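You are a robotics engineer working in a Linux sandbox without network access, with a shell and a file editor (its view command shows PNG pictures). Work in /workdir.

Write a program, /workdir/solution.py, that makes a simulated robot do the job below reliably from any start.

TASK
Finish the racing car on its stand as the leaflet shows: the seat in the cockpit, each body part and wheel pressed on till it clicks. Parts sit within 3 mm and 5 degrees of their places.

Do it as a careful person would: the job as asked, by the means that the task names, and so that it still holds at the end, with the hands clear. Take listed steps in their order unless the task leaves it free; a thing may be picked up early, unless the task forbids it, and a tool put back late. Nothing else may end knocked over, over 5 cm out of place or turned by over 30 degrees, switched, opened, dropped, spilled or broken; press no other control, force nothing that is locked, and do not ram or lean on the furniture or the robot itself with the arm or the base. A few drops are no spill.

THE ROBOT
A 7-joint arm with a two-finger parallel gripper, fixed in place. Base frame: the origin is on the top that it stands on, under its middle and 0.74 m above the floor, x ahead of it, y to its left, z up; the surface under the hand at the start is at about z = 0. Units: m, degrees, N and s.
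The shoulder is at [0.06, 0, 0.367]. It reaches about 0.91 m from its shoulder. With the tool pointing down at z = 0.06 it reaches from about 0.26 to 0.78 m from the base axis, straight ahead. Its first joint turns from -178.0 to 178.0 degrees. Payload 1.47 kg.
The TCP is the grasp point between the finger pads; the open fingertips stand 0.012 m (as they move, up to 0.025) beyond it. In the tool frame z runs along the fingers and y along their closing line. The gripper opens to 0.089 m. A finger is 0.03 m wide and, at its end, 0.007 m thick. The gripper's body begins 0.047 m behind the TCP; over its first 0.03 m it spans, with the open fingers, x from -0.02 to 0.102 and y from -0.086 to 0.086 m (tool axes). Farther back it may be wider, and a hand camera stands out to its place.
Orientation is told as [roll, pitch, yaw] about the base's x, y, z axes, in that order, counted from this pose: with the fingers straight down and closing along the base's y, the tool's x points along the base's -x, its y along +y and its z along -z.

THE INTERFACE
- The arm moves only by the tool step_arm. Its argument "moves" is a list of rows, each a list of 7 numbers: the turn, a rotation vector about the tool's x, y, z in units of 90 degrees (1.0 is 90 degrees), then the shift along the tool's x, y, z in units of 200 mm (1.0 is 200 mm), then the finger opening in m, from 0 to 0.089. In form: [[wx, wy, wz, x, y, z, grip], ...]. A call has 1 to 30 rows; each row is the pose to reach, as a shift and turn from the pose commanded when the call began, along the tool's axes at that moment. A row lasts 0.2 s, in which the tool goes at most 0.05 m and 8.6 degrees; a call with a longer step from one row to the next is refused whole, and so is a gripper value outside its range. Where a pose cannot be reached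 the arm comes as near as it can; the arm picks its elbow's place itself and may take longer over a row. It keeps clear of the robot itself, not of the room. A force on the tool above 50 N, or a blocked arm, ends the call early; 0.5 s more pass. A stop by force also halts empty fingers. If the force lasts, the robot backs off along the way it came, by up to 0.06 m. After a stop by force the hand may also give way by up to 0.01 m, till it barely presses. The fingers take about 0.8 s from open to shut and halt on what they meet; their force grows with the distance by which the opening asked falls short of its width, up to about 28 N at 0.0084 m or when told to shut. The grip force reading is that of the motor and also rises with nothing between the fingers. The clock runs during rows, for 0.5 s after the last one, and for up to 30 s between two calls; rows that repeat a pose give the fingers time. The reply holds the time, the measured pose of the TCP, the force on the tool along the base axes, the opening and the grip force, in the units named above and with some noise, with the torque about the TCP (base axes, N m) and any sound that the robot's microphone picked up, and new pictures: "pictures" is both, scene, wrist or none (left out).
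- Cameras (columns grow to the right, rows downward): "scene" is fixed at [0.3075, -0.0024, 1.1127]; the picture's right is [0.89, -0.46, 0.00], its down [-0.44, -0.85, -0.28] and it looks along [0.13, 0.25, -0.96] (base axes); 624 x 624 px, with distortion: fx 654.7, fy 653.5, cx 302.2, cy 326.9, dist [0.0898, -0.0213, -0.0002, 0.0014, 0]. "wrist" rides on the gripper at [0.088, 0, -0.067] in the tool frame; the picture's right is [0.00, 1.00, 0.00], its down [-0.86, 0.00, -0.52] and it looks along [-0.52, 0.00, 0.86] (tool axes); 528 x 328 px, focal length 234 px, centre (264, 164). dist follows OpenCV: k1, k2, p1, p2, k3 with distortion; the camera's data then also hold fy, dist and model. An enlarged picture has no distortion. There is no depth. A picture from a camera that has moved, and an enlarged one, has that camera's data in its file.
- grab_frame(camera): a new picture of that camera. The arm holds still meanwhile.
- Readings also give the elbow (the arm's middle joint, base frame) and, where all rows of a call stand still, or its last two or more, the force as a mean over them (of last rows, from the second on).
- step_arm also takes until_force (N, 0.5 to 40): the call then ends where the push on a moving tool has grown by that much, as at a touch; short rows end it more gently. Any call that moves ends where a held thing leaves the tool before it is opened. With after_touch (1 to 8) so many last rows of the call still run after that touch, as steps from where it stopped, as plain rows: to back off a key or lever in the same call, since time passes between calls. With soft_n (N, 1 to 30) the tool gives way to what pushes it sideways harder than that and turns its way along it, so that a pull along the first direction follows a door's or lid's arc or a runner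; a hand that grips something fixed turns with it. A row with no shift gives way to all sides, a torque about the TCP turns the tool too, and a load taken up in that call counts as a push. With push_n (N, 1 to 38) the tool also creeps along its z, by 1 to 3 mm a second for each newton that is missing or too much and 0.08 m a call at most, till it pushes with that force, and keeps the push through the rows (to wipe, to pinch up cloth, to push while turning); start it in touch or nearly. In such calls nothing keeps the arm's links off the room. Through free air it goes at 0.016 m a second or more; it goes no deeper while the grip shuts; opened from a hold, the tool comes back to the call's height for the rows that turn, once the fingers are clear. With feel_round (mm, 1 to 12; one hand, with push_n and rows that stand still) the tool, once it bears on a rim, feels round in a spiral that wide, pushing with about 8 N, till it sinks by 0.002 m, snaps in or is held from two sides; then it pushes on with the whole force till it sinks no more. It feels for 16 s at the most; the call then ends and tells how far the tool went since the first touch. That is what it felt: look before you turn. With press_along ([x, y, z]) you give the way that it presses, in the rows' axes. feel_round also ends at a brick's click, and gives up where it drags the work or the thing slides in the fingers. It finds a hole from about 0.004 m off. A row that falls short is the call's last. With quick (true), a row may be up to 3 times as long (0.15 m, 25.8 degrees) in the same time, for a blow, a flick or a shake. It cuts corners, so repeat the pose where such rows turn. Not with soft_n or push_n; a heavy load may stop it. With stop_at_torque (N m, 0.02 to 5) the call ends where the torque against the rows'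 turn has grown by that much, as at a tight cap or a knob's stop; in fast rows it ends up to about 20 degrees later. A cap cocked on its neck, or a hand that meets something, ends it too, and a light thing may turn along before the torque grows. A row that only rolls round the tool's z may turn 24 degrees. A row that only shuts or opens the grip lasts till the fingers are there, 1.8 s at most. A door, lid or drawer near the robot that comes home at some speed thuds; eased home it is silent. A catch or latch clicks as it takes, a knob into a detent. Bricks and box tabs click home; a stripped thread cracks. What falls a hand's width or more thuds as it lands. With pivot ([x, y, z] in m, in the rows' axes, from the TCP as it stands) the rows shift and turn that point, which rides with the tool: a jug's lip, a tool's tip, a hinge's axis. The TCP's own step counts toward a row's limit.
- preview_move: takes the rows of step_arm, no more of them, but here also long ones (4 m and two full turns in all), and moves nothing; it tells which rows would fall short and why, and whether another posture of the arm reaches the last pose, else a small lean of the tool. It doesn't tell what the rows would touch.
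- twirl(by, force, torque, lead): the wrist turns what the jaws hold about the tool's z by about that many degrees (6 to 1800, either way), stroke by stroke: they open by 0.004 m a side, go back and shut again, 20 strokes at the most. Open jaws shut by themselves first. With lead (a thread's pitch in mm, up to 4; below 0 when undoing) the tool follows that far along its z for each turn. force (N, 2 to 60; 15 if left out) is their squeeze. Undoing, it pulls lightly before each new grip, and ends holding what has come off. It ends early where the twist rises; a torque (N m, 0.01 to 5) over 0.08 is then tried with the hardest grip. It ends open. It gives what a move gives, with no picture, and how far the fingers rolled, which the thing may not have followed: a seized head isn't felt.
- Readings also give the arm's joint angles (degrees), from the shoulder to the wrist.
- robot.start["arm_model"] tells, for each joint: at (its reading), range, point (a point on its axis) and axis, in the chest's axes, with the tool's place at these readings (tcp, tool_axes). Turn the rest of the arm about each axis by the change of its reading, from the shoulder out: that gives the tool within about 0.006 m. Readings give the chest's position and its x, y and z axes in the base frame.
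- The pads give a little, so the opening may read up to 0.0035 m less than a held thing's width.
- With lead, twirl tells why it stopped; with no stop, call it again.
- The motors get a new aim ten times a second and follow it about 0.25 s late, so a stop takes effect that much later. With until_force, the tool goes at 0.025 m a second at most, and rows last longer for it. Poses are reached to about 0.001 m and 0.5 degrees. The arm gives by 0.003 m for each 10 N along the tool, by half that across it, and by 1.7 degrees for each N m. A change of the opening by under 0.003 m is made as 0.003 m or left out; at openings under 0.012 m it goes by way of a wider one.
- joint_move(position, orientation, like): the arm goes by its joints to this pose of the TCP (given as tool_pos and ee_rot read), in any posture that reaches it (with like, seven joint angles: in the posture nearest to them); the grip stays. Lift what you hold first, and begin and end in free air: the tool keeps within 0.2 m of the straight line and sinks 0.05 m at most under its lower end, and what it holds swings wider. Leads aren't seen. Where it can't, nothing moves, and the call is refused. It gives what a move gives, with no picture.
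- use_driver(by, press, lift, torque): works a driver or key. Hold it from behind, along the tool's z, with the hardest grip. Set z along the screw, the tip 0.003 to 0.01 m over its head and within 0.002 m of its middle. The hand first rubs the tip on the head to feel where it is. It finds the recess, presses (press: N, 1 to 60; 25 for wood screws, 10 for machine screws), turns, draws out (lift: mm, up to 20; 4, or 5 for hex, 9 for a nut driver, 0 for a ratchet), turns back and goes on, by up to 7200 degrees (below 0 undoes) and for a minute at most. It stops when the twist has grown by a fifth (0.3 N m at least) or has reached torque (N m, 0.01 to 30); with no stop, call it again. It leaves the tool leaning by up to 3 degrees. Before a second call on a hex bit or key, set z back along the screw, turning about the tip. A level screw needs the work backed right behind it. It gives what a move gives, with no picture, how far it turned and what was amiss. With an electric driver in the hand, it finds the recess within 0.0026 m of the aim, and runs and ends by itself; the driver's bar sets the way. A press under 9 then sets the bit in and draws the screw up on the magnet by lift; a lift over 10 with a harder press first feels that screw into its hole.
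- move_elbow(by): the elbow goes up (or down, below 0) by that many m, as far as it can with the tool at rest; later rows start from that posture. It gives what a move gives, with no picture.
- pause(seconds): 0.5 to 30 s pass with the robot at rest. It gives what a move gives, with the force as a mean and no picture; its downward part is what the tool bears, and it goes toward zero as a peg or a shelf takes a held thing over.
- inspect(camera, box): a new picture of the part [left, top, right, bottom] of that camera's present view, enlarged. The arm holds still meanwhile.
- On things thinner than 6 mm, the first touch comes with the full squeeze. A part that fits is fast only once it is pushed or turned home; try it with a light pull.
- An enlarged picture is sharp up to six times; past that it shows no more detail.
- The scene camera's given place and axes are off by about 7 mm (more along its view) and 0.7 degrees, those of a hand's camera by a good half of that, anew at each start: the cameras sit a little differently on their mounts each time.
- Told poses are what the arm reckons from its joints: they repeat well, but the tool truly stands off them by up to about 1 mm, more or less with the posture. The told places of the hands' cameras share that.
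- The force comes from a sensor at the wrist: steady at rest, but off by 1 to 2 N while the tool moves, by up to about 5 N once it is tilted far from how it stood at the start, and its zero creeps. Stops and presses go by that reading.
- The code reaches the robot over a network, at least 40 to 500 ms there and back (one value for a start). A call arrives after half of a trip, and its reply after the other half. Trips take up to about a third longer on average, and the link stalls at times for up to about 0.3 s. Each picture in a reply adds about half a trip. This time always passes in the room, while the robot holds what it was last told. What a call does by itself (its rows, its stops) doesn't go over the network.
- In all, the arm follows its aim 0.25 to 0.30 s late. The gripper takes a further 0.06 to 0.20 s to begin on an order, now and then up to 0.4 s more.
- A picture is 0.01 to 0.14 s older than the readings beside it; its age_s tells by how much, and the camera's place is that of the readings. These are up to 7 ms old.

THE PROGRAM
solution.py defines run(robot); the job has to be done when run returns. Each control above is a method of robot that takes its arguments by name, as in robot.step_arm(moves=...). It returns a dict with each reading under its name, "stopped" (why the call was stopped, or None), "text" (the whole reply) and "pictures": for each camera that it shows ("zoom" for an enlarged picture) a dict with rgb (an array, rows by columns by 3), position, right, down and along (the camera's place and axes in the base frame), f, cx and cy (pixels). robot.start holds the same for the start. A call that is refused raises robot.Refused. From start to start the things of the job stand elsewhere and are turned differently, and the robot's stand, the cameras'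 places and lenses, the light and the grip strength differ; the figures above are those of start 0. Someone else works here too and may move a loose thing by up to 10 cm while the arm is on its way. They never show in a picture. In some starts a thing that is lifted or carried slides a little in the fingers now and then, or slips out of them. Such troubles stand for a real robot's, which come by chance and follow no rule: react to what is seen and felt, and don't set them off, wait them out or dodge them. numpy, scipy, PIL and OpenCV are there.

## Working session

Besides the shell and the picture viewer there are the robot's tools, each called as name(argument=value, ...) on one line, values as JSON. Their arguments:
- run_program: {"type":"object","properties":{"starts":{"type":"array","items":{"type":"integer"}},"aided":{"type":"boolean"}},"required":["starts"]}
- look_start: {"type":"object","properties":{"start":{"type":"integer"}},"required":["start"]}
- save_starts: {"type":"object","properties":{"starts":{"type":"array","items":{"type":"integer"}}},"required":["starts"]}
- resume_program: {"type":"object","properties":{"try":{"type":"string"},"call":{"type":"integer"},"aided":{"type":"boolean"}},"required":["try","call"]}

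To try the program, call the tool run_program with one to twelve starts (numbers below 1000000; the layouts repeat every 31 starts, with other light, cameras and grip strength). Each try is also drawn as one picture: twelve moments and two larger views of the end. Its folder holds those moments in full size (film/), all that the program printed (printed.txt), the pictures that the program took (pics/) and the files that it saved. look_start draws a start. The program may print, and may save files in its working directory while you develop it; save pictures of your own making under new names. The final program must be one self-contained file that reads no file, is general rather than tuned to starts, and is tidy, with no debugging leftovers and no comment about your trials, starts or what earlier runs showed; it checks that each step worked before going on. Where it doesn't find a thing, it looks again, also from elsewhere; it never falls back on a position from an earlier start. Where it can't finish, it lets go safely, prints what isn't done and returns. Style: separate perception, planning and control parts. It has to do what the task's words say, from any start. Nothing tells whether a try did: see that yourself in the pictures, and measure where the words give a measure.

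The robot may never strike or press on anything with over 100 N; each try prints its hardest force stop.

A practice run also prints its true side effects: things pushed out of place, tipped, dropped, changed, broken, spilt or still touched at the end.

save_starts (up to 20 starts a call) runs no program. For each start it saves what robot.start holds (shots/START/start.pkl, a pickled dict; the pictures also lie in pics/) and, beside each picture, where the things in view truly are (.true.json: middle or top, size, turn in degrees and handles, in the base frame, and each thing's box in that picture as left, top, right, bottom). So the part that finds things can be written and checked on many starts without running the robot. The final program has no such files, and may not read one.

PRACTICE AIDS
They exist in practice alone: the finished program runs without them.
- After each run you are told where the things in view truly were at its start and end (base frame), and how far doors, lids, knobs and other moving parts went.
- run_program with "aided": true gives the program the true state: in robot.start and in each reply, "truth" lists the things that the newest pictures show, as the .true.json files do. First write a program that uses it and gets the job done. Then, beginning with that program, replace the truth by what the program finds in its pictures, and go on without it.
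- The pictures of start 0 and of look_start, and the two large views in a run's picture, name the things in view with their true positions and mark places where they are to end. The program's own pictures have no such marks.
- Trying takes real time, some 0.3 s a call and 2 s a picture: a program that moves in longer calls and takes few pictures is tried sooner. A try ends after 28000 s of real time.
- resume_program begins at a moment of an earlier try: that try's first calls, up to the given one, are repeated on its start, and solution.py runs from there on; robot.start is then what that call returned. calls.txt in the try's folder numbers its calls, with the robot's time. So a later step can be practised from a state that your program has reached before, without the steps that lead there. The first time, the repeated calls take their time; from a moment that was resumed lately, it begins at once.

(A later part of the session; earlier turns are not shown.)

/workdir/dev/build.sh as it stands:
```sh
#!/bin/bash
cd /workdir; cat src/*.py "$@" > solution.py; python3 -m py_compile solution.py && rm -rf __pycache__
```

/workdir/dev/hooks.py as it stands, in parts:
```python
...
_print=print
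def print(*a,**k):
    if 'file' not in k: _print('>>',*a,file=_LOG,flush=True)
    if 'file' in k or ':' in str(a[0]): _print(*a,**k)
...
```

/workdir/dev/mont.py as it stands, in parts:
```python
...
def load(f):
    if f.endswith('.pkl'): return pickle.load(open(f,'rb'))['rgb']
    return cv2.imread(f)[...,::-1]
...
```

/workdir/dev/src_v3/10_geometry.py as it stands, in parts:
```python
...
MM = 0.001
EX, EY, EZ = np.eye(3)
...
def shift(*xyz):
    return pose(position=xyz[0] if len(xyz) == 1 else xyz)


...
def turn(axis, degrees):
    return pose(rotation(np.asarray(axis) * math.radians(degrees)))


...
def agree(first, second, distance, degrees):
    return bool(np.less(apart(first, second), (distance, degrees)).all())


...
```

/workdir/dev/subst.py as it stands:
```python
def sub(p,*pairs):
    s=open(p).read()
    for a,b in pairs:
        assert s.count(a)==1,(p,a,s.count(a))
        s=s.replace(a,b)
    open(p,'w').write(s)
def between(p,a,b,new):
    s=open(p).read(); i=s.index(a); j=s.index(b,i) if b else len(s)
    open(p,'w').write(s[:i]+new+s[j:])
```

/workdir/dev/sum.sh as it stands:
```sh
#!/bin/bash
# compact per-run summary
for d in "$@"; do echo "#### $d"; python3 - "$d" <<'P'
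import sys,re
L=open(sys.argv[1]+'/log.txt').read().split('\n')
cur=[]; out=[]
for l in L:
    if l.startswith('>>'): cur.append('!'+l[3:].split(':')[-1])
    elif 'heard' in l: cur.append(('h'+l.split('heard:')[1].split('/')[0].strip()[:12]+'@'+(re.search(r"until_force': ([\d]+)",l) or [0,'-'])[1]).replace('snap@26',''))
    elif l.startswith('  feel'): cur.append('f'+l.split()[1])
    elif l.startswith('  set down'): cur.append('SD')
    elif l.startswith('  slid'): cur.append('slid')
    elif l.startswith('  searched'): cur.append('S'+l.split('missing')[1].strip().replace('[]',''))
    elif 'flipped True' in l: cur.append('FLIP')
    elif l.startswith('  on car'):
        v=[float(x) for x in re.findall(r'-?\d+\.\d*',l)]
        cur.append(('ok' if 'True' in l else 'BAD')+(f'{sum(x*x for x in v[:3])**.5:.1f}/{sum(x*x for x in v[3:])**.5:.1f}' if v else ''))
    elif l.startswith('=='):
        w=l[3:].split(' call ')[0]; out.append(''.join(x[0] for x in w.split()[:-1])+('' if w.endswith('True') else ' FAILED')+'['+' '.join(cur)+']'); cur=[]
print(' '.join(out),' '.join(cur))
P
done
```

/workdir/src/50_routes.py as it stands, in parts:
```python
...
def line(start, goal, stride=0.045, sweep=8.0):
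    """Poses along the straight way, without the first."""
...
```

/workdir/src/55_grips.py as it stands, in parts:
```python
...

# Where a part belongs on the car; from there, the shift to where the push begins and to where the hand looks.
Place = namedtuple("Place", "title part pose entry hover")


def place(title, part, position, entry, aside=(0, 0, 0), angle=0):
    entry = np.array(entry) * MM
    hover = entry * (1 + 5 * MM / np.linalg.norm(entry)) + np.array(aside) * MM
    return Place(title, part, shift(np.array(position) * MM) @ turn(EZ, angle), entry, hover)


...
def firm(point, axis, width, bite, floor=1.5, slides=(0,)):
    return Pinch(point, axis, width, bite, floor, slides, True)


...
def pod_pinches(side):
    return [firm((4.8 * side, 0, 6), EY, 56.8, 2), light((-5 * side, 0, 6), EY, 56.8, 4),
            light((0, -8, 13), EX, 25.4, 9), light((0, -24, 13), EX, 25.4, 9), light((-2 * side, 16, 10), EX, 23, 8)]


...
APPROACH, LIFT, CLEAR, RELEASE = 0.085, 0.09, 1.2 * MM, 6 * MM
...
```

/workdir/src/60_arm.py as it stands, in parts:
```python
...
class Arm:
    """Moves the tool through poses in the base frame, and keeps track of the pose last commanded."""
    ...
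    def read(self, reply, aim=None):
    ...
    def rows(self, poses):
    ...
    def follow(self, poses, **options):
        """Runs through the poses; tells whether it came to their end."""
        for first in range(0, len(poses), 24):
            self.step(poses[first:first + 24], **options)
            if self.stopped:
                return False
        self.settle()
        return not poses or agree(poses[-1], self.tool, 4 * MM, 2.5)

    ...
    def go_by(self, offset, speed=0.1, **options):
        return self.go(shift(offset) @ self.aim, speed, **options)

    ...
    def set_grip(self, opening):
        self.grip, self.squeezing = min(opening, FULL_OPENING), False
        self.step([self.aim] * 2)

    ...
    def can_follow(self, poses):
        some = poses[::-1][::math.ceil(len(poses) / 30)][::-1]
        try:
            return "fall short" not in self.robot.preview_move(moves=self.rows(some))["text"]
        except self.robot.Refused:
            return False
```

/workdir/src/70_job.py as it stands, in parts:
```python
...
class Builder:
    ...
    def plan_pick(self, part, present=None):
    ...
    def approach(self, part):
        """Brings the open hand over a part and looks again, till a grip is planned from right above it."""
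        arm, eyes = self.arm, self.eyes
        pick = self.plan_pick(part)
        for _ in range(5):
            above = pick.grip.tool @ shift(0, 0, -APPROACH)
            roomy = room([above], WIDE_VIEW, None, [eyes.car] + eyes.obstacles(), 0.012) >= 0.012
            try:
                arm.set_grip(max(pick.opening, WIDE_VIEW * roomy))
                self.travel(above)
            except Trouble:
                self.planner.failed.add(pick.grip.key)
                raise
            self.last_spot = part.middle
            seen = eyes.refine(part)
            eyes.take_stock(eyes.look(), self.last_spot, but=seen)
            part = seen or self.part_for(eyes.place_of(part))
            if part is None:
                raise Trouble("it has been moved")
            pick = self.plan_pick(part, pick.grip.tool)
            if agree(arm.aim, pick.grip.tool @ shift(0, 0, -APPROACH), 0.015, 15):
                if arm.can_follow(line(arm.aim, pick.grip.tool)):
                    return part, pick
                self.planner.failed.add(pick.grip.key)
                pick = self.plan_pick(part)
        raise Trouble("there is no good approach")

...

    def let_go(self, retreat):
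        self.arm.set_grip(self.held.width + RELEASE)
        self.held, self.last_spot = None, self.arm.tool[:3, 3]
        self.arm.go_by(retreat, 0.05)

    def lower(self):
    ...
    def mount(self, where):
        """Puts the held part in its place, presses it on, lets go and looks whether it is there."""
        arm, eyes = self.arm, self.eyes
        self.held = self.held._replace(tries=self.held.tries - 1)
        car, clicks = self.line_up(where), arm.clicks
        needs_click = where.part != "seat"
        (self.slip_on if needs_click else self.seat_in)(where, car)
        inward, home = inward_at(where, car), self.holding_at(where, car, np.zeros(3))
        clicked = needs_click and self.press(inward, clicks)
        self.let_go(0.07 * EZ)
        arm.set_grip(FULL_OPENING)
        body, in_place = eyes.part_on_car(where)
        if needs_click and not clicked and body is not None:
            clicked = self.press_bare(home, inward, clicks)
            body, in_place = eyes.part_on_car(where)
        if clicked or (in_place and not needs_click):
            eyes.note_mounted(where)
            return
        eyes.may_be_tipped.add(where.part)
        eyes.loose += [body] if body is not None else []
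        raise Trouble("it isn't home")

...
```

```bash
cd /workdir; sed -n 98,110p runs/026_start23/calls.txt | cut -c1-400; cat dev/e2.py | head -40; cat > dev/e5.py <<'E'

def run(robot):
    arm=Arm(robot); arm.grip=0.0628
    _print(robot.start['text'])
    import PIL.Image
    for cam,box in (('wrist',[100,60,428,300]),('scene',None)):
        r=robot.inspect(camera=cam,box=box) if box else robot.grab_frame(camera=cam)
    for k in range(8):
        r=robot.step_arm(moves=arm.rows([shift(0,0,0.002)@arm.aim])); arm.read(r,shift(0,0,0.002)@arm.aim)
        _print(r['tool_pos'],r['force'],r['moment'],r['gripper_width'],r['stopped'])
E
dev/build.sh dev/hooks.py dev/e5.py
```

```text
98 110.0 s step_arm
99 110.0 s inspect
100 111.7 s step_arm
101 113.8 s step_arm
102 130.8 s step_arm
103 132.1 s step_arm
104 135.2 s step_arm
105 136.4 s step_arm
106 137.4 s step_arm
107 138.8 s step_arm
108 138.8 s inspect
109 140.5 s step_arm
110 140.6 s preview_move

def run(robot):
    _B.append(_Count(robot)); B=Builder(_B[0]); arm,eyes=B.arm,B.eyes
    B.get_bearings(); B.search(); eyes.note_cradles()
    import pickle
    _print('leaflet',six(inverse(eyes.car.pose)@eyes.leaflet.pose))
    for name,top,way in(('nose',(0,8,16.2),(0.2,-1,0)),('left pod',(0,-4,22),(-0.5,-1,0)),('cowl',(0,-20,31),(0,-1,0))):
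        part=[b for b in eyes.loose if b.name==name][0]; pt=carry(part.pose,np.array(top)*MM); way=eyes.car.pose[:3,:3]@way; way/=np.linalg.norm(way)
        things=[eyes.car]+eyes.obstacles(but=part); best=None
        for tw,lean,d in itertools.product(range(15,360,15),(0,12,24,36),range(0,360,30)):
            R=from_polar(bearing(pt),0,0,tw,lean*math.cos(math.radians(d)),lean*math.sin(math.radians(d)))[:3,:3]
            c=np.array(corners(span(0.016),span(0.007),(fingertip(0),)))@R.T; low=c[c[:,2]<c[:,2].min()+1e-4].mean(0)
            T=pose(R,pt-low); gap=room([T,shift(0,0,0.03)@T,shift(0,0,0.06)@T],0,None,things,0.012)
            cost=(lean/12)**2+(0.012-gap)*1000
            if gap>0.003 and(best is None or cost<best[0]):
                cost+=B.planner.strain(T,shift(0,0,0.06)@T)
                if cost<1e3 and(best is None or cost<best[0]): best=(cost,T,gap,tw,lean,d)
        _print(name,best and best[2:],six(part.pose))
        if best is None: continue
        T=best[1]; arm.set_grip(0.0); B.travel(shift(0,0,0.06)@T); arm.go(shift(0,0,0.008)@T,0.04); arm.push(-EZ,4.0)
        _print('touch dz',(arm.tool-T)[2,3])
        arm.go_by(-0.0015*EZ); r=arm.go_by(way*0.05,0.025); _print(r,_B[0].txt.split('force')[1][:30])
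        arm.go_by(0.06*EZ); arm.set_grip(0.089)
```

resume_program(try="026_start23", call=105, aided=true)

```text
start 23: the program ran to its end; ended at 143 s after 10 calls; force stops 0; side effects: none; picture: runs/031_start23/film.png
truly, at the start (base frame, m): racing seat middle [0.036, -0.246, 0.018], turned -15.0 degrees; front aerofoil middle [-0.026, -0.309, 0.008], turned -1.0 degrees; nose cone middle [0.233, -0.159, 0.009], turned 76.0 degrees; left side pod middle [0.11, -0.174, 0.012], turned 116.0 degrees; right side pod middle [0.155, -0.367, 0.012], turned 115.0 degrees; engine cowl middle [0.258, -0.361, 0.018], turned -72.0 degrees; tail spoiler middle [0.029, -0.398, 0.021], turned 2.0 degrees; yellow-ringed slick tyre middle [0.275, -0.106, 0.024], turned -90.0 degrees; red-ringed slick tyre middle [0.275, -0.03, 0.024], turned -90.0 degrees; yellow-ringed slick tyre middle [0.275, -0.434, 0.024], turned -90.0 degrees; red-ringed slick tyre middle [0.275, -0.51, 0.024], turned -90.0 degrees; car leaflet middle [0.443, -0.217, 0.133], turned -84.0 degrees
truly, at the end (base frame, m): racing seat middle [0.2, -0.27, 0.056], turned -90.0 degrees; front aerofoil middle [-0.026, -0.309, 0.008], turned -1.0 degrees; nose cone middle [0.233, -0.159, 0.009], turned 76.0 degrees; left side pod middle [0.11, -0.174, 0.012], turned 116.0 degrees; right side pod middle [0.234, -0.298, 0.046], turned -90.0 degrees; engine cowl middle [0.258, -0.361, 0.018], turned -72.0 degrees; tail spoiler middle [0.029, -0.398, 0.021], turned 2.0 degrees; yellow-ringed slick tyre middle [0.275, -0.106, 0.024], turned -90.0 degrees; red-ringed slick tyre middle [0.275, -0.03, 0.024], turned -90.0 degrees; yellow-ringed slick tyre middle [0.275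, -0.434, 0.024], turned -90.0 degrees; red-ringed slick tyre middle [0.275, -0.51, 0.024], turned -90.0 degrees; car leaflet middle [0.443, -0.217, 0.133], turned -84.0 degrees
t: 136.4
tool_pos: [0.2341, -0.3003, 0.0594]
ee_rot: [-0.3, 0.4, -90.0]
force: [0.4, -1.0, -0.6]
mean force: [0.41, -1.75, -0.91]
moment: [-0.03, 0.02, -0.03]
gripper_width: 0.0624
finger_force: 0.0
joint angles: [-61.1, 17.4, 0.9, 152.7, -1.9, 10.3, -148.4]
elbow: [0.1271, -0.1201, 0.6309]
joints allow a turn about the tool's z of: [360.0, -70.0]
chest position: [0.0002, -0.0, 0.3671]
chest axes: [[1.0, 0.0, 0.0], [0.0, 1.0, 0.0], [0.0, 0.0, 1.0]]
[0.2339, -0.3002, 0.0614] [0.4, -0.3, 0.0] [-0.03, 0.06, 0.0] 0.0624 None
[0.234, -0.3, 0.0631] [0.5, 0.1, 0.2] [-0.08, 0.07, 0.0] 0.0624 None
[0.234, -0.3002, 0.0653] [0.3, 0.6, 0.3] [-0.09, 0.04, -0.01] 0.0624 None
[0.2342, -0.3004, 0.0678] [0.3, 0.3, 0.6] [-0.04, 0.05, -0.01] 0.0624 None
[0.2341, -0.3001, 0.0695] [0.4, 0.2, 0.0] [-0.03, 0.07, -0.01] 0.0624 None
[0.2337, -0.3002, 0.0714] [0.4, 0.0, 0.1] [0.0, 0.07, -0.01] 0.0624 None
[0.2339, -0.3001, 0.0735] [0.2, -0.2, 0.1] [0.0, 0.05, -0.01] 0.0624 None
[0.234, -0.3002, 0.0755] [0.5, 0.3, -0.5] [-0.05, 0.08, -0.01] 0.0624 None
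```

```bash
cd /workdir; python3 - <<'E'
exec(open('dev/subst.py').read())
sub('src/55_grips.py',
('''# Where a part belongs on the car; from there, the shift to where the push begins and to where the hand looks.
Place = namedtuple("Place", "title part pose entry hover")
''','''# Where a part belongs on the car; from there, the shifts to where the push begins, away from its neighbours, and
# to where the hand looks.
Place = namedtuple("Place", "title part pose entry aside hover")
'''),
('''    entry = np.array(entry) * MM
    hover = entry * (1 + 5 * MM / np.linalg.norm(entry)) + np.array(aside) * MM
    return Place(title, part, shift(np.array(position) * MM) @ turn(EZ, angle), entry, hover)
''','''    position, entry, aside = np.array([position, entry, aside]) * MM
    hover = entry * (1 + 5 * MM / np.linalg.norm(entry)) + aside
    return Place(title, part, shift(position) @ turn(EZ, angle), entry, aside, hover)
'''),
('firm((4.8 * side, 0, 6), EY, 56.8, 2)','firm((6 * side, 0, 6), EY, 56.8, 2)'))
sub('src/70_job.py',
('''    def let_go(self, retreat):
        self.arm.set_grip(self.held.width + RELEASE)
        self.held, self.last_spot = None, self.arm.tool[:3, 3]
        self.arm.go_by(retreat, 0.05)
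''','''    def let_go(self, *retreats):
        self.arm.set_grip(self.held.width + RELEASE)
        self.held, self.last_spot = None, self.arm.tool[:3, 3]
        for retreat in retreats:
            self.arm.go_by(retreat, 0.04)
'''),
('''        self.let_go(0.07 * EZ)
''','''        self.let_go(car[:3, :3] @ where.aside / 2 + 3 * MM * EZ, 0.067 * EZ)
'''),
('''            pick = self.plan_pick(part, pick.grip.tool)
            if agree(arm.aim, pick.grip.tool @ shift(0, 0, -APPROACH), 0.015, 15):
                if arm.can_follow(line(arm.aim, pick.grip.tool)):
                    return part, pick
                self.planner.failed.add(pick.grip.key)
                pick = self.plan_pick(part)
''','''            former, pick = pick, self.plan_pick(part, pick.grip.tool)
            if agree(arm.aim, pick.grip.tool @ shift(0, 0, -APPROACH), 0.015, 15):
                if arm.can_follow(line(arm.aim, pick.grip.tool)):
                    return part, pick
                self.planner.failed.add(pick.grip.key)
                pick = self.plan_pick(part)
            elif former.grip.key != pick.grip.key:
                self.planner.failed.add(former.grip.key)
'''))
sub('src/60_arm.py',("agree(poses[-1], self.tool, 4 * MM, 2.5)","agree(poses[-1], self.tool, 6 * MM, 2.5)"))
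E
dev/build.sh dev/hooks.py
```

```text
(no output)
```

run_program(starts=[24,26,27,28,29,30,21,23])

```text
start 24: the program ran to its end; ended at 770 s after 419 calls; force stops 0; side effects: none; picture: runs/032_start24/film.png
truly, at the start (base frame, m): racing seat middle [0.425, 0.142, 0.018], turned -176.0 degrees; front aerofoil middle [0.112, 0.29, 0.008], turned -13.0 degrees; nose cone middle [0.422, 0.259, 0.009], turned -150.0 degrees; left side pod middle [0.259, 0.059, 0.012], turned -166.0 degrees; right side pod middle [0.664, 0.257, 0.012], turned -137.0 degrees; engine cowl middle [0.253, 0.263, 0.018], turned 8.0 degrees; tail spoiler middle [0.539, 0.229, 0.021], turned -49.0 degrees; yellow-ringed slick tyre middle [0.156, 0.375, 0.024], turned 0.0 degrees; red-ringed slick tyre middle [0.08, 0.375, 0.024], turned 0.0 degrees; yellow-ringed slick tyre middle [0.484, 0.375, 0.024], turned 0.0 degrees; red-ringed slick tyre middle [0.56, 0.375, 0.024], turned 0.0 degrees; car leaflet middle [0.188, 0.571, 0.133], turned 4.0 degrees; gear spacer middle [-0.102, 0.285, 0.004], turned 0.0 degrees
truly, at the end (base frame, m): racing seat middle [0.32, 0.3, 0.056], turned 0.0 degrees; front aerofoil middle [0.32, 0.183, 0.041], turned 0.0 degrees; nose cone middle [0.32, 0.225, 0.059], turned 0.0 degrees; left side pod middle [0.292, 0.333, 0.046], turned 0.0 degrees; right side pod middle [0.348, 0.333, 0.046], turned 0.0 degrees; engine cowl middle [0.32, 0.373, 0.068], turned 0.0 degrees; tail spoiler middle [0.32, 0.443, 0.071], turned 0.0 degrees; yellow-ringed slick tyre middle [0.269, 0.233, 0.05], turned -90.0 degrees; red-ringed slick tyre middle [0.27, 0.409, 0.05], turned 95.0 degrees; yellow-ringed slick tyre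 middle [0.371, 0.233, 0.05], turned -90.0 degrees; red-ringed slick tyre middle [0.37, 0.409, 0.05], turned -93.0 degrees; car leaflet middle [0.188, 0.571, 0.133], turned 4.0 degrees
tail spoiler: it slipped out of the fingers
Done: the car is finished

start 26: the program ran to its end; ended at 681 s after 376 calls; force stops 0; side effects: none; picture: runs/032_start26/film.png
truly, at the start (base frame, m): racing seat middle [0.691, -0.005, 0.018], turned -2.0 degrees; front aerofoil middle [0.243, 0.146, 0.008], turned -9.0 degrees; nose cone middle [0.694, 0.217, 0.009], turned 104.0 degrees; left side pod middle [0.556, 0.152, 0.012], turned 124.0 degrees; right side pod middle [0.613, 0.065, 0.012], turned 178.0 degrees; engine cowl middle [0.339, 0.235, 0.018], turned 76.0 degrees; tail spoiler middle [0.575, 0.263, 0.021], turned -169.0 degrees; yellow-ringed slick tyre middle [0.306, 0.325, 0.024], turned 0.0 degrees; red-ringed slick tyre middle [0.23, 0.325, 0.024], turned 0.0 degrees; yellow-ringed slick tyre middle [0.634, 0.325, 0.024], turned 0.0 degrees; red-ringed slick tyre middle [0.71, 0.325, 0.024], turned 0.0 degrees
truly, at the end (base frame, m): racing seat middle [0.47, 0.25, 0.056], turned 0.0 degrees; front aerofoil middle [0.47, 0.133, 0.041], turned 0.0 degrees; nose cone middle [0.47, 0.176, 0.059], turned 0.0 degrees; left side pod middle [0.442, 0.283, 0.046], turned 0.0 degrees; right side pod middle [0.498, 0.283, 0.046], turned 0.0 degrees; engine cowl middle [0.47, 0.323, 0.068], turned 0.0 degrees; tail spoiler middle [0.47, 0.393, 0.071], turned 0.0 degrees; yellow-ringed slick tyre middle [0.419, 0.183, 0.05], turned 90.0 degrees; red-ringed slick tyre middle [0.42, 0.359, 0.05], turned 90.0 degrees; yellow-ringed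 slick tyre middle [0.521, 0.183, 0.05], turned -90.0 degrees; red-ringed slick tyre middle [0.52, 0.359, 0.05], turned -90.0 degrees; car leaflet middle [0.434, 0.5, 0.133], turned 4.0 degrees; gear spacer middle [0.048, 0.235, 0.004], turned 0.0 degrees
Done: the car is finished

start 27: the program ran to its end; ended at 520 s after 408 calls; force stops 0; side effects: none; picture: runs/032_start27/film.png
truly, at the start (base frame, m): racing seat middle [0.444, 0.144, 0.018], turned -155.0 degrees; front aerofoil middle [0.265, 0.094, 0.008], turned 57.0 degrees; nose cone middle [0.661, 0.108, 0.009], turned -47.0 degrees; left side pod middle [0.272, 0.289, 0.012], turned 114.0 degrees; right side pod middle [0.444, -0.001, 0.012], turned -51.0 degrees; engine cowl middle [0.221, 0.198, 0.018], turned 106.0 degrees; tail spoiler middle [0.575, -0.016, 0.021], turned 123.0 degrees; yellow-ringed slick tyre middle [0.206, 0.275, 0.024], turned 0.0 degrees; red-ringed slick tyre middle [0.13, 0.275, 0.024], turned 0.0 degrees; yellow-ringed slick tyre middle [0.534, 0.275, 0.024], turned 0.0 degrees; red-ringed slick tyre middle [0.61, 0.275, 0.024], turned 0.0 degrees; car leaflet middle [0.41, 0.481, 0.133], turned 1.0 degrees
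truly, at the end (base frame, m): racing seat middle [0.37, 0.2, 0.056], turned 0.0 degrees; front aerofoil middle [0.37, 0.083, 0.041], turned 0.0 degrees; nose cone middle [0.37, 0.125, 0.059], turned 0.0 degrees; left side pod middle [0.342, 0.233, 0.046], turned 0.0 degrees; right side pod middle [0.399, 0.233, 0.046], turned 0.0 degrees; engine cowl middle [0.37, 0.272, 0.068], turned 0.0 degrees; tail spoiler middle [0.575, -0.016, 0.021], turned 124.0 degrees; yellow-ringed slick tyre middle [0.206, 0.275, 0.024], turned 0.0 degrees; red-ringed slick tyre middle [0.13, 0.275, 0.024], turned 0.0 degrees
left side pod: it has been moved
nose cone: the arm can't go that way
nose cone: the arm can't go that way
nose cone: the arm can't go that way
nose cone: the arm can't go that way
nose cone: the arm can't go that way
nose cone: the arm can't go that way
tail spoiler: the arm can't go that way
tail spoiler: the arm can't go that way
tail spoiler: the arm can't go that way
tail spoiler: the arm can't go that way
tail spoiler: the arm can't go that way
tail spoiler: the arm can't go that way
tail spoiler: the arm can't go that way
tail spoiler: the arm can't go that way
tail spoiler: the arm can't go that way
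tail spoiler: the arm can't go that way
tail spoiler: the arm can't go that way
tail spoiler: the arm can't go that way
Not done: tail spoiler, right front wheel, left front wheel, right rear wheel, left rear wheel

start 28: the program ran to its end; ended at 525 s after 371 calls; force stops 0; side effects: none; picture: runs/032_start28/film.png
truly, at the start (base frame, m): racing seat middle [0.493, -0.136, 0.018], turned 11.0 degrees; front aerofoil middle [0.27, -0.083, 0.008], turned -129.0 degrees; nose cone middle [0.3, -0.387, 0.009], turned -17.0 degrees; left side pod middle [0.188, -0.065, 0.012], turned 151.0 degrees; right side pod middle [0.538, -0.386, 0.012], turned 35.0 degrees; engine cowl middle [0.511, -0.247, 0.018], turned -177.0 degrees; tail spoiler middle [0.486, -0.424, 0.021], turned 146.0 degrees; yellow-ringed slick tyre middle [0.34, 0.049, 0.024], turned -45.0 degrees; red-ringed slick tyre middle [0.287, 0.102, 0.024], turned -45.0 degrees; yellow-ringed slick tyre middle [0.572, -0.183, 0.024], turned -45.0 degrees; red-ringed slick tyre middle [0.626, -0.237, 0.024], turned -45.0 degrees; car leaflet middle [0.663, -0.001, 0.133], turned -45.0 degrees
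truly, at the end (base frame, m): racing seat middle [0.403, -0.12, 0.056], turned -45.0 degrees; front aerofoil middle [0.321, -0.203, 0.041], turned -45.0 degrees; nose cone middle [0.35, -0.173, 0.059], turned -45.0 degrees; left side pod middle [0.407, -0.076, 0.046], turned -45.0 degrees; right side pod middle [0.447, -0.117, 0.046], turned -45.0 degrees; engine cowl middle [0.454, -0.069, 0.068], turned -45.0 degrees; tail spoiler middle [0.504, -0.019, 0.071], turned -45.0 degrees; yellow-ringed slick tyre middle [0.32, -0.132, 0.05], turned 46.0 degrees; red-ringed slick tyre middle [0.445, -0.008, 0.05], turned 45.0 degrees; yellow-ringed slick tyre middle [0.391, -0.203, 0.05], turned -135.0 degrees; red-ringed slick tyre middle [0.515, -0.078, 0.05], turned 45.0 degrees; car leaflet middle [0.663, -0.001, 0.133], turned -45.0 degrees
Done: the car is finished

start 29: the program ran to its end; ended at 650 s after 431 calls; force stops 0; side effects: none; picture: runs/032_start29/film.png
truly, at the start (base frame, m): racing seat middle [0.314, -0.112, 0.018], turned -29.0 degrees; front aerofoil middle [0.356, 0.047, 0.008], turned -28.0 degrees; nose cone middle [0.373, -0.168, 0.009], turned 24.0 degrees; left side pod middle [0.243, 0.082, 0.012], turned -14.0 degrees; right side pod middle [0.703, -0.244, 0.012], turned -69.0 degrees; engine cowl middle [0.281, -0.043, 0.018], turned -83.0 degrees; tail spoiler middle [0.548, -0.114, 0.021], turned 50.0 degrees; yellow-ringed slick tyre middle [0.375, 0.155, 0.024], turned -45.0 degrees; red-ringed slick tyre middle [0.322, 0.208, 0.024], turned -45.0 degrees; yellow-ringed slick tyre middle [0.607, -0.077, 0.024], turned -45.0 degrees; red-ringed slick tyre middle [0.661, -0.131, 0.024],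 turned -45.0 degrees
truly, at the end (base frame, m): racing seat middle [0.438, -0.015, 0.056], turned -45.0 degrees; front aerofoil middle [0.356, -0.097, 0.041], turned -45.0 degrees; nose cone middle [0.386, -0.067, 0.059], turned -45.0 degrees; left side pod middle [0.442, 0.03, 0.046], turned -45.0 degrees; right side pod middle [0.482, -0.011, 0.046], turned -44.0 degrees; engine cowl middle [0.49, 0.037, 0.068], turned -45.0 degrees; tail spoiler middle [0.539, 0.087, 0.071], turned -45.0 degrees; yellow-ringed slick tyre middle [0.355, -0.026, 0.05], turned 45.0 degrees; red-ringed slick tyre middle [0.48, 0.098, 0.05], turned 45.0 degrees; yellow-ringed slick tyre middle [0.427, -0.097, 0.05], turned -135.0 degrees; red-ringed slick tyre middle [0.551, 0.028, 0.05], turned -135.0 degrees; car leaflet middle [0.651, 0.113, 0.133], turned -51.0 degrees
right side pod: it slipped out of the fingers
Done: the car is finished

start 30: the program ran to its end; ended at 566 s after 377 calls; force stops 0; side effects: none; picture: runs/032_start30/film.png
truly, at the start (base frame, m): racing seat middle [0.428, 0.095, 0.018], turned -88.0 degrees; front aerofoil middle [0.297, 0.326, 0.008], turned 98.0 degrees; nose cone middle [0.613, 0.125, 0.009], turned -165.0 degrees; left side pod middle [0.042, 0.366, 0.012], turned -73.0 degrees; right side pod middle [0.724, 0.11, 0.012], turned 41.0 degrees; engine cowl middle [0.206, 0.13, 0.018], turned 39.0 degrees; tail spoiler middle [0.475, 0.228, 0.021], turned -142.0 degrees; yellow-ringed slick tyre middle [0.206, 0.325, 0.024], turned 0.0 degrees; red-ringed slick tyre middle [0.13, 0.325, 0.024], turned 0.0 degrees; yellow-ringed slick tyre middle [0.534, 0.325, 0.024], turned 0.0 degrees; red-ringed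 slick tyre middle [0.61, 0.325, 0.024], turned 0.0 degrees; car leaflet middle [0.397, 0.516, 0.133], turned -2.0 degrees; bearing bridge middle [-0.116, 0.315, 0.006], turned 0.0 degrees
truly, at the end (base frame, m): racing seat middle [0.37, 0.25, 0.056], turned 0.0 degrees; front aerofoil middle [0.37, 0.133, 0.041], turned 0.0 degrees; nose cone middle [0.37, 0.175, 0.059], turned 0.0 degrees; left side pod middle [0.342, 0.283, 0.046], turned 0.0 degrees; right side pod middle [0.399, 0.283, 0.046], turned 0.0 degrees; engine cowl middle [0.37, 0.322, 0.068], turned 0.0 degrees; tail spoiler middle [0.37, 0.392, 0.071], turned 0.0 degrees; yellow-ringed slick tyre middle [0.32, 0.183, 0.05], turned 90.0 degrees; red-ringed slick tyre middle [0.321, 0.359, 0.05], turned 90.0 degrees; yellow-ringed slick tyre middle [0.421, 0.183, 0.05], turned -90.0 degrees; red-ringed slick tyre middle [0.42, 0.359, 0.05], turned -90.0 degrees; car leaflet middle [0.397, 0.516, 0.133], turned -2.0 degrees
Done: the car is finished

start 21: the program ran to its end; ended at 657 s after 408 calls; force stops 0; side effects: none; picture: runs/032_start21/film.png
truly, at the start (base frame, m): racing seat middle [0.503, 0.362, 0.018], turned 118.0 degrees; front aerofoil middle [0.229, 0.181, 0.008], turned -179.0 degrees; nose cone middle [0.635, 0.255, 0.009], turned -76.0 degrees; left side pod middle [0.147, 0.526, 0.012], turned -108.0 degrees; right side pod middle [0.53, 0.226, 0.012], turned -91.0 degrees; engine cowl middle [0.332, 0.273, 0.018], turned 179.0 degrees; tail spoiler middle [0.536, 0.101, 0.021], turned -141.0 degrees; yellow-ringed slick tyre middle [0.256, 0.375, 0.024], turned 0.0 degrees; red-ringed slick tyre middle [0.18, 0.375, 0.024],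 turned 0.0 degrees; yellow-ringed slick tyre middle [0.584, 0.375, 0.024], turned 0.0 degrees; red-ringed slick tyre middle [0.66, 0.375, 0.024], turned 0.0 degrees
truly, at the end (base frame, m): racing seat middle [0.42, 0.3, 0.056], turned 0.0 degrees; front aerofoil middle [0.42, 0.183, 0.041], turned 0.0 degrees; nose cone middle [0.42, 0.225, 0.059], turned 0.0 degrees; left side pod middle [0.392, 0.333, 0.046], turned -1.0 degrees; right side pod middle [0.449, 0.333, 0.046], turned 0.0 degrees; engine cowl middle [0.42, 0.372, 0.068], turned 0.0 degrees; tail spoiler middle [0.42, 0.442, 0.071], turned 0.0 degrees; yellow-ringed slick tyre middle [0.37, 0.233, 0.05], turned 90.0 degrees; red-ringed slick tyre middle [0.371, 0.409, 0.05], turned -90.0 degrees; yellow-ringed slick tyre middle [0.471, 0.233, 0.05], turned 90.0 degrees; red-ringed slick tyre middle [0.47, 0.409, 0.05], turned 90.0 degrees; car leaflet middle [0.422, 0.585, 0.133], turned -1.0 degrees; gear spacer middle [-0.002, 0.285, 0.004], turned 0.0 degrees
front aerofoil: it has been moved
Done: the car is finished

start 23: the program ran to its end; ended at 565 s after 387 calls; force stops 0; side effects: none; picture: runs/032_start23/film.png
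truly, at the start (base frame, m): racing seat middle [0.036, -0.246, 0.018], turned -15.0 degrees; front aerofoil middle [-0.026, -0.309, 0.008], turned -1.0 degrees; nose cone middle [0.233, -0.159, 0.009], turned 76.0 degrees; left side pod middle [0.11, -0.174, 0.012], turned 116.0 degrees; right side pod middle [0.155, -0.367, 0.012], turned 115.0 degrees; engine cowl middle [0.258, -0.361, 0.018], turned -72.0 degrees; tail spoiler middle [0.029, -0.398, 0.021], turned 2.0 degrees; yellow-ringed slick tyre middle [0.275, -0.106, 0.024], turned -90.0 degrees; red-ringed slick tyre middle [0.275, -0.03, 0.024], turned -90.0 degrees; yellow-ringed slick tyre middle [0.275, -0.434, 0.024], turned -90.0 degrees; red-ringed slick tyre middle [0.275, -0.51, 0.024], turned -90.0 degrees; car leaflet middle [0.443, -0.217, 0.133], turned -84.0 degrees
truly, at the end (base frame, m): racing seat middle [0.2, -0.27, 0.056], turned -90.0 degrees; front aerofoil middle [0.084, -0.27, 0.041], turned -90.0 degrees; nose cone middle [0.126, -0.27, 0.059], turned -91.0 degrees; left side pod middle [0.234, -0.241, 0.046], turned -90.0 degrees; right side pod middle [0.234, -0.298, 0.046], turned -90.0 degrees; engine cowl middle [0.273, -0.27, 0.068], turned -90.0 degrees; tail spoiler middle [0.343, -0.27, 0.071], turned -90.0 degrees; yellow-ringed slick tyre middle [0.133, -0.219, 0.05], turned -180.0 degrees; red-ringed slick tyre middle [0.309, -0.22, 0.05], turned -180.0 degrees; yellow-ringed slick tyre middle [0.133, -0.32, 0.05], turned 0.0 degrees; red-ringed slick tyre middle [0.309, -0.319, 0.05], turned 0.0 degrees; car leaflet middle [0.443, -0.217, 0.133], turned -84.0 degrees
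Done: the car is finished
```

```bash
cd /workdir; dev/sum.sh runs/032_*; awk '/== front aero/{f=1} f' runs/032_start27/log.txt | grep -v "fit#" | cut -c1-330 | head -70; grep -h "follow short" runs/032*/log.txt | cut -c1-100
```

```text
#### runs/032_start21
s[S ok0.4/0.1] rsp[f2 h ok1.1/1.1] lsp[SD f2 h ok1.0/0.6] ec[f2 h ok2.2/1.2] fa[! it has been moved f2 h ok0.9/0.6] nc[hsnap@32 ok1.5/2.0] ts[h ok0.8/0.4] rfw[h ok0.7/0.2] lfw[h ok0.4/0.2] rrw[h ok0.8/0.1] lrw[f2 h ok0.6/0.2] ! the car is finished
#### runs/032_start23
s[FLIP S ok0.5/0.1] rsp[f2 h ok0.8/0.7] lsp[h ok1.4/0.8] ec[slid f2 h ok0.7/2.3] fa[h ok1.0/0.9] nc[f2 h ok2.3/4.1] ts[f2 h ok1.1/0.3] rfw[FLIP h ok0.6/0.1] lfw[f2 h ok0.5/0.3] rrw[h ok0.8/0.2] lrw[f2 h ok0.5/0.2] ! the car is finished
#### runs/032_start24
s[S ok0.1/0.1] rsp[h ok0.6/0.3] lsp[h ok0.8/0.7] ec[h ok0.3/0.4] fa[f2 h ok0.7/0.5] nc[h ok1.4/1.9] ts[! it slipped out of the fingers S f2 h ok0.6/0.1] rfw[FLIP f2 h ok0.6/0.1] lfw[h ok0.5/0.1] rrw[h ok0.6/0.1] lrw[h ok0.9/0.2] ! the car is finished
#### runs/032_start26
s[S ok0.5/0.0] rsp[f2 h ok1.1/0.5] lsp[h ok0.8/0.5] ec[f2 h ok1.2/0.6] fa[f2 h ok0.9/1.0] nc[slid f2 h ok1.2/0.7] ts[f2 h ok1.0/0.3] rfw[h ok0.6/0.1] lfw[h ok0.4/0.3] rrw[h ok0.5/0.2] lrw[h ok0.3/0.3] ! the car is finished
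#### runs/032_start27
s[S ok0.3/0.0] rsp[f2 h ok1.1/1.1] lsp[SD ! it has been moved f2 h ok0.5/0.7] ec[f2 h ok0.9/0.7] fa[SD f2 h ok0.8/1.0] nc[! the arm can't go that way ! the arm can't go that way ! the arm can't go that way ! the arm can't go that way ! the arm can't go that way ! the arm can't go that way slid f2 h ok2.4/2.3] ts FAILED[! the arm can't go that way ! the arm can't go that way ! the arm can't go that way ! the arm can't go that way ! the arm can't go that way ! the arm can't go that way ! the arm can't go that way ! the arm can't go that way ! the arm can't go that way ! the arm can't go that way ! the arm can't go that way ! the arm can't go that way] ! tail spoiler, right front wheel, left front wheel, right rear wheel, left rear wheel
#### runs/032_start28
s[S ok0.4/0.1] rsp[h ok1.0/1.2] lsp[h ok0.7/0.9] ec[slid h ok0.6/1.2] fa[h ok0.4/0.8] nc[h ok1.6/4.3] ts[h ok1.2/0.5] rfw[FLIP h ok0.3/0.2] lfw[f2 h ok0.6/0.2] rrw[h ok0.3/0.1] lrw[h ok0.4/0.3] ! the car is finished
#### runs/032_start29
s[S ok0.3/0.1] rsp[! it slipped out of the fingers S slid f2 h ok1.0/1.5] lsp[h ok0.9/0.5] ec[f2 h ok2.6/2.0] fa[f2 h ok1.1/1.6] nc[SD f2 hsnap@32 ok1.1/1.8] ts[h ok1.4/0.8] rfw[FLIP f2 h ok0.3/0.1] lfw[f2 h ok0.4/0.1] rrw[h ok0.8/0.1] lrw[FLIP f2 h ok1.0/0.1] ! the car is finished
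#### runs/032_start30
s[S ok0.3/0.1] rsp[h ok1.6/1.4] lsp[f2 h ok0.6/1.0] ec[f2 h ok0.5/0.4] fa[h ok0.9/0.9] nc[h ok1.3/2.2] ts[h ok0.6/0.4] rfw[FLIP h ok0.7/0.1] lfw[h ok0.3/0.3] rrw[h ok0.6/0.1] lrw[FLIP h ok0.7/0.2] ! the car is finished
== front aerofoil True call 262 t 381.5
  pick nose ((0, 1, 0, 0, 0, 0), np.float64(0.0392), [0.0, 0.0, 0.0], True)
   preview would fall short: row 7, 8, 9, 10 (row 7: the arm is stretched; short by 0.008 m and 1.0 degrees; another posture of the arm reaches the last pose)
  elbow [51.0, 25.0, -46.0, 130.0, -149.0, -36.0, 163.0] [0. 0. 0. 0. 0. 0.] t: 384.1
   preview would fall short: row 7, 8, 9, 10 (row 7: the arm is stretched; short by 0.007 m and 1.0 degrees; another posture of the arm reaches the last pose)
  ! travel the arm can't go that way
>> nose cone: the arm can't go that way
  pick nose ((0, 1, -12, 0, 0, 0), np.float64(0.0392), [0.0, 0.0, 0.0], True)
   preview would fall short: row 7, 8, 9, 10, 11 (row 7: the arm is stretched; short by 0.019 m and 3.0 degrees; another posture of the arm reaches the last pose)
  elbow [40.0, 22.0, -31.0, 128.0, -160.0, -34.0, 174.0] [0. 0. 0. 0. 0. 0.] t: 386.4
   preview would fall short: row 7, 8, 9, 10, 11 (row 7: the arm is stretched; short by 0.019 m and 3.0 degrees; another posture of the arm reaches the last pose)
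  ! travel the arm can't go that way
>> nose cone: the arm can't go that way
  pick nose ((0, -1, 0, 0, 0, 0), np.float64(0.0392), [0.0, 0.0, 0.0], True)
   preview would fall short: row 7, 8, 9, 10, 11, 12, 13, 14, 15, 16, 17, 18, 19, 20, 21 (row 7: joint 6, 7 at its end (1 is at the shoulder); short by 0.006 m and 3.0 degrees; another posture of the arm reaches
  elbow [40.0, 22.0, -31.0, 128.0, -160.0, -34.0, 174.0] [0. 0. 0. 0. 0. 0.] t: 388.4
   preview would fall short: row 7, 8, 9, 10, 11, 12, 13, 14, 15, 16, 17, 18, 19, 20, 21 (row 7: joint 6, 7 at its end (1 is at the shoulder); short by 0.006 m and 3.0 degrees; another posture of the arm reaches
  ! travel the arm can't go that way
>> nose cone: the arm can't go that way
  pick nose ((0, 1, 12, 0, 0, 0), np.float64(0.0392), [0.0, 0.0, 0.0], True)
  elbow [18.0, 70.0, -34.0, 49.0, -135.0, -62.0, 123.0] [0. 0. 0. 0. 0. 0.] t: 393.3
  travel -> [  9.8    0.6    0.11 146.59   6.65  -9.99] j [18.0, 70.0, -34.0, 49.0, -135.0, -62.0, 123.0] call 278
  refine nose [660.94 108.4   -0.09   0.09   0.02 -46.87]
  pick nose ((0, 1, 12, 0, 0, 0), np.float64(0.0392), [0.0, 0.0, 0.0], True)
   preview would fall short: row 2 (row 2: the arm is stretched; short by 0.02 m and 0.0 degrees; another posture of the arm reaches the last pose)
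  pick nose ((0, -1, 12, 0, 0, 0), np.float64(0.0392), [0.0, 0.0, 0.0], True)
   preview would fall short: row 6, 7, 8, 9, 10, 11, 12, 13, 14, 15, 16, 17, 18, 19, 20, 21, 22, 23, 24, 25, 26, 27, 28 (row 6: the arm is stretched; short by 0.004 m and 8.0 degrees; another posture of the arm 
  elbow [18.0, 70.0, -34.0, 49.0, -135.0, -62.0, 123.0] [0. 0. 0. 0. 0. 0.] t: 395.6
   preview would fall short: row 6, 7, 8, 9, 10, 11, 12, 13, 14, 15, 16, 17, 18, 19, 20, 21, 22, 23, 24, 25, 26, 27, 28 (row 6: the arm is stretched; short by 0.004 m and 8.0 degrees; another posture of the arm 
  ! travel the arm can't go that way
>> nose cone: the arm can't go that way
  pick nose ((0, -1, -12, 0, 0, 0), np.float64(0.0392), [0.0, 0.0, 0.0], True)
   preview would fall short: row 11, 12, 13, 14, 15, 16, 17, 18, 19, 20, 21, 22, 23, 24, 25, 26, 27, 28 (row 11: joint 7 at its end (1 is at the shoulder); short by 0.001 m and 7.0 degrees; another posture of th
  elbow [18.0, 70.0, -34.0, 49.0, -135.0, -62.0, 123.0] [0. 0. 0. 0. 0. 0.] t: 397.6
   preview would fall short: row 11, 12, 13, 14, 15, 16, 17, 18, 19, 20, 21, 22, 23, 24, 25, 26, 27, 28 (row 11: joint 7 at its end (1 is at the shoulder); short by 0.001 m and 7.0 degrees; another posture of th
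  ! travel the arm can't go that way
>> nose cone: the arm can't go that way
  pick nose ((0, -1, -24, 0, 0, 0), np.float64(0.0392), [0.0, 0.0, 0.0], True)
   preview would fall short: row 12, 13, 14, 15, 16, 17, 18, 19, 20, 21, 22, 23, 24, 25, 26, 27, 28 (row 12: joint 7 at its end (1 is at the shoulder); short by 0.001 m and 3.0 degrees; another posture of the ar
  elbow [18.0, 70.0, -34.0, 49.0, -135.0, -62.0, 123.0] [0. 0. 0. 0. 0. 0.] t: 399.7
   preview would fall short: row 12, 13, 14, 15, 16, 17, 18, 19, 20, 21, 22, 23, 24, 25, 26, 27, 28 (row 12: joint 7 at its end (1 is at the shoulder); short by 0.001 m and 3.0 degrees; another posture of the ar
  ! travel the arm can't go that way
>> nose cone: the arm can't go that way
  pick nose ((0, 1, 24, 0, 0, 0), np.float64(0.0392), [0.0, 0.0, 0.0], True)
  elbow [10.0, 52.0, -19.0, 81.0, -128.0, -41.0, 98.0] [0. 0. 0. 0. 0. 0.] t: 403.4
  travel -> [  8.61   0.59   0.11 145.48  13.65 -19.74] j [10.0, 52.0, -19.0, 81.0, -128.0, -41.0, 98.0] call 297
  refine nose [661.41 108.88   0.1    0.07   0.02 -46.84]
  pick nose ((0, 1, 24, 0, 0, 0), np.float64(0.0392), [0.0, 0.0, 0.0], True)
  refine nose [661.6  108.82  -0.1    0.15  -0.   -46.88]
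  elbow [-8.0, 25.0, 5.0, 135.0, -133.0, -30.0, 44.0] [0. 0. 0. 0. 0. 0.] t: 418.3
  travel -> [ 22.66   0.33   0.11 113.06  21.9   -9.14] j [-8.0, 25.0, 5.0, 135.0, -133.0, -30.0, 44.0] call 311
  slid [ 1.19  0.06 -1.69 -0.02  1.19  0.16] 62
   call 316 step_arm {'until_force': 6.0} stopped in row 5: FORCE | force: [0.0, 0.0, -0.4] / gripper_width: 0.024
  push 6.0 True [369.4 132.1  87.4]
   call 317 step_arm {'push_n': 9.0, 'feel_round': 2, 'press_along': [-0.38502135376455604, -0.001595169117481687, 0.9229062859146615]}  | force: [2.0, -3.9, 6.0] / mean force: [1.31, -0.69, 6.47] / gripper_width: 0.024 / the tool went since the first touch: [-0.0001, -0.0014, -0.0049]
  feel 2 [369.3 130.9  82.7]
   call 318 step_arm {'until_force': 6.0} stopped in row 2: FORCE | force: [1.9, -1.4, -1.5] / gripper_width: 0.024
  push 6.0 True [369.4 131.   82.9]
   call 319 step_arm {'until_force': 26.0} stopped in row 13: FORCE | force: [0.7, -0.9, -0.9] / gripper_width: 0.024 / heard: snap
  push 26.0 True [369.5 130.7  81.4]
  on car True [ 0.42  0.42  2.3   2.32  0.19 -0.09]
== nose cone True call 324 t 451.3
  pick spoiler ((0, -1, -12, 0, 0, 0), np.float64(0.0705), [0.0, 0.0, 0.0], True)
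  elbow [8.0, 82.0, -36.0, 25.0, -152.0, -86.0, 141.0] [0. 0. 0. 0. 0. 0.] t: 456.7
  travel -> [ -0.56   0.53   0.12 146.09  -6.72   9.94] j [8.0, 82.0, -36.0, 25.0, -152.0, -86.0, 141.0] call 328
  refine spoiler [575.54 -15.3   -0.15  -0.12  -0.02 123.25]
  pick spoiler ((0, -1, -12, 0, 0, 0), np.float64(0.0705), [0.0, 0.0, 0.0], True)
  refine spoiler [575.7  -15.16  -0.03  -0.21  -0.02 123.35]
   preview would fall short: row 13, 14, 15, 16, 17, 18, 19, 20, 21, 22, 23, 24, 25 (row 13: joint 7 at its end (1 is at the shoulder); short by 0.011 m and 4.0 degrees; another posture of the arm reaches the la
  elbow [10.0, 79.0, -30.0, 42.0, -156.0, -74.0, 138.0] [0. 0. 0. 0. 0. 0.] t: 467.8
```

```bash
cd /workdir; grep -E "travel|elbow|==|pick|set down" runs/032_start27/log.txt | cut -c1-200 | awk '/== engine/{f=1} f' | head -22; python3 - <<'E'
import pickle,glob
s=pickle.load(open(sorted(glob.glob('/workdir/shots/*/start.pkl'))[0],'rb')); print(s['arm_model']['range'])
E
cat runs/03[02]*/log.txt | grep "travel ->" | sed 's/.* j \[//; s/\].*//' | python3 -c "
import sys,numpy as np
a=np.array([[float(x) for x in l.split(',')] for l in sys.stdin]); print(len(a)); print(np.percentile(a,[0,1,2,5,25,50,75,95,99,100],axis=0).round())"
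```

```text
== engine cowl True call 210 t 297.9
  pick aerofoil ((0, -1, 0, 0, 0, 0), np.float64(0.0369), [0.0, 0.0, 0.0], True)
  travel -> [ 24.95   0.22   0.11 148.16  -0.07  -0.04] j [13.0, -16.0, 18.0, 178.0, 16.0, 18.0, -42.0] call 213
  pick aerofoil ((0, -1, 0, 0, 0, 0), np.float64(0.0369), [0.0, 0.0, 0.0], True)
  elbow [31.0, 52.0, -25.0, 96.0, -146.0, -40.0, 78.0] [0. 0. 0. 0. 0. 0.] t: 322.8
  travel -> [ 16.44   0.45   0.04 106.54   0.81   0.43] j [31.0, 52.0, -25.0, 96.0, -146.0, -40.0, 78.0] call 227
  set down
  pick aerofoil ((0, -1, 0, 0, 0, 0), np.float64(0.0369), [0.0, 0.0, 0.0], True)
  elbow [30.0, 42.0, -20.0, 97.0, -161.0, -45.0, 90.0] [0. 0. 0. 0. 0. 0.] t: 333.9
  travel -> [ 16.34   0.45   0.11 106.45   0.     0.  ] j [30.0, 42.0, -20.0, 97.0, -161.0, -45.0, 90.0] call 234
  pick aerofoil ((0, -1, 0, 0, 0, 0), np.float64(0.0369), [0.0, 0.0, 0.0], True)
  elbow [45.0, 30.0, -40.0, 131.0, -142.0, -31.0, 155.0] [0. 0. 0. 0. 0. 0.] t: 348.2
  travel -> [ 15.62   0.32   0.09 195.68   0.23   0.11] j [45.0, 30.0, -40.0, 131.0, -142.0, -31.0, 155.0] call 248
== front aerofoil True call 262 t 381.5
  pick nose ((0, 1, 0, 0, 0, 0), np.float64(0.0392), [0.0, 0.0, 0.0], True)
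  elbow [51.0, 25.0, -46.0, 130.0, -149.0, -36.0, 163.0] [0. 0. 0. 0. 0. 0.] t: 384.1
  ! travel the arm can't go that way
  pick nose ((0, 1, -12, 0, 0, 0), np.float64(0.0392), [0.0, 0.0, 0.0], True)
  elbow [40.0, 22.0, -31.0, 128.0, -160.0, -34.0, 174.0] [0. 0. 0. 0. 0. 0.] t: 386.4
  ! travel the arm can't go that way
  pick nose ((0, -1, 0, 0, 0, 0), np.float64(0.0392), [0.0, 0.0, 0.0], True)
  elbow [40.0, 22.0, -31.0, 128.0, -160.0, -34.0, 174.0] [0. 0. 0. 0. 0. 0.] t: 388.4
[[-175.0, 175.0], [-116.0, 118.0], [-175.0, 175.0], [-3.0, 181.0], [-175.0, 175.0], [-95.0, 178.0], [-175.0, 175.0]]
502
[[ -88.  -29.  -60.   25. -169.  -86. -157.]
 [ -66.  -28.  -40.   51. -135.  -40. -141.]
 [ -60.  -28.  -29.   67.  -50.    1. -128.]
 [ -42.  -28.  -24.   81.  -27.   10. -114.]
 [  10.   -4.  -12.  120.   -7.   22.  -27.]
 [  31.   16.   -2.  137.    1.   32.   18.]
 [  47.   28.    8.  147.    8.   43.   53.]
 [  66.   50.   21.  168.   23.   54.  109.]
 [  80.   66.   39.  178.   40.   61.  141.]
 [  99.   82.  157.  178.  112.   78.  155.]]
```

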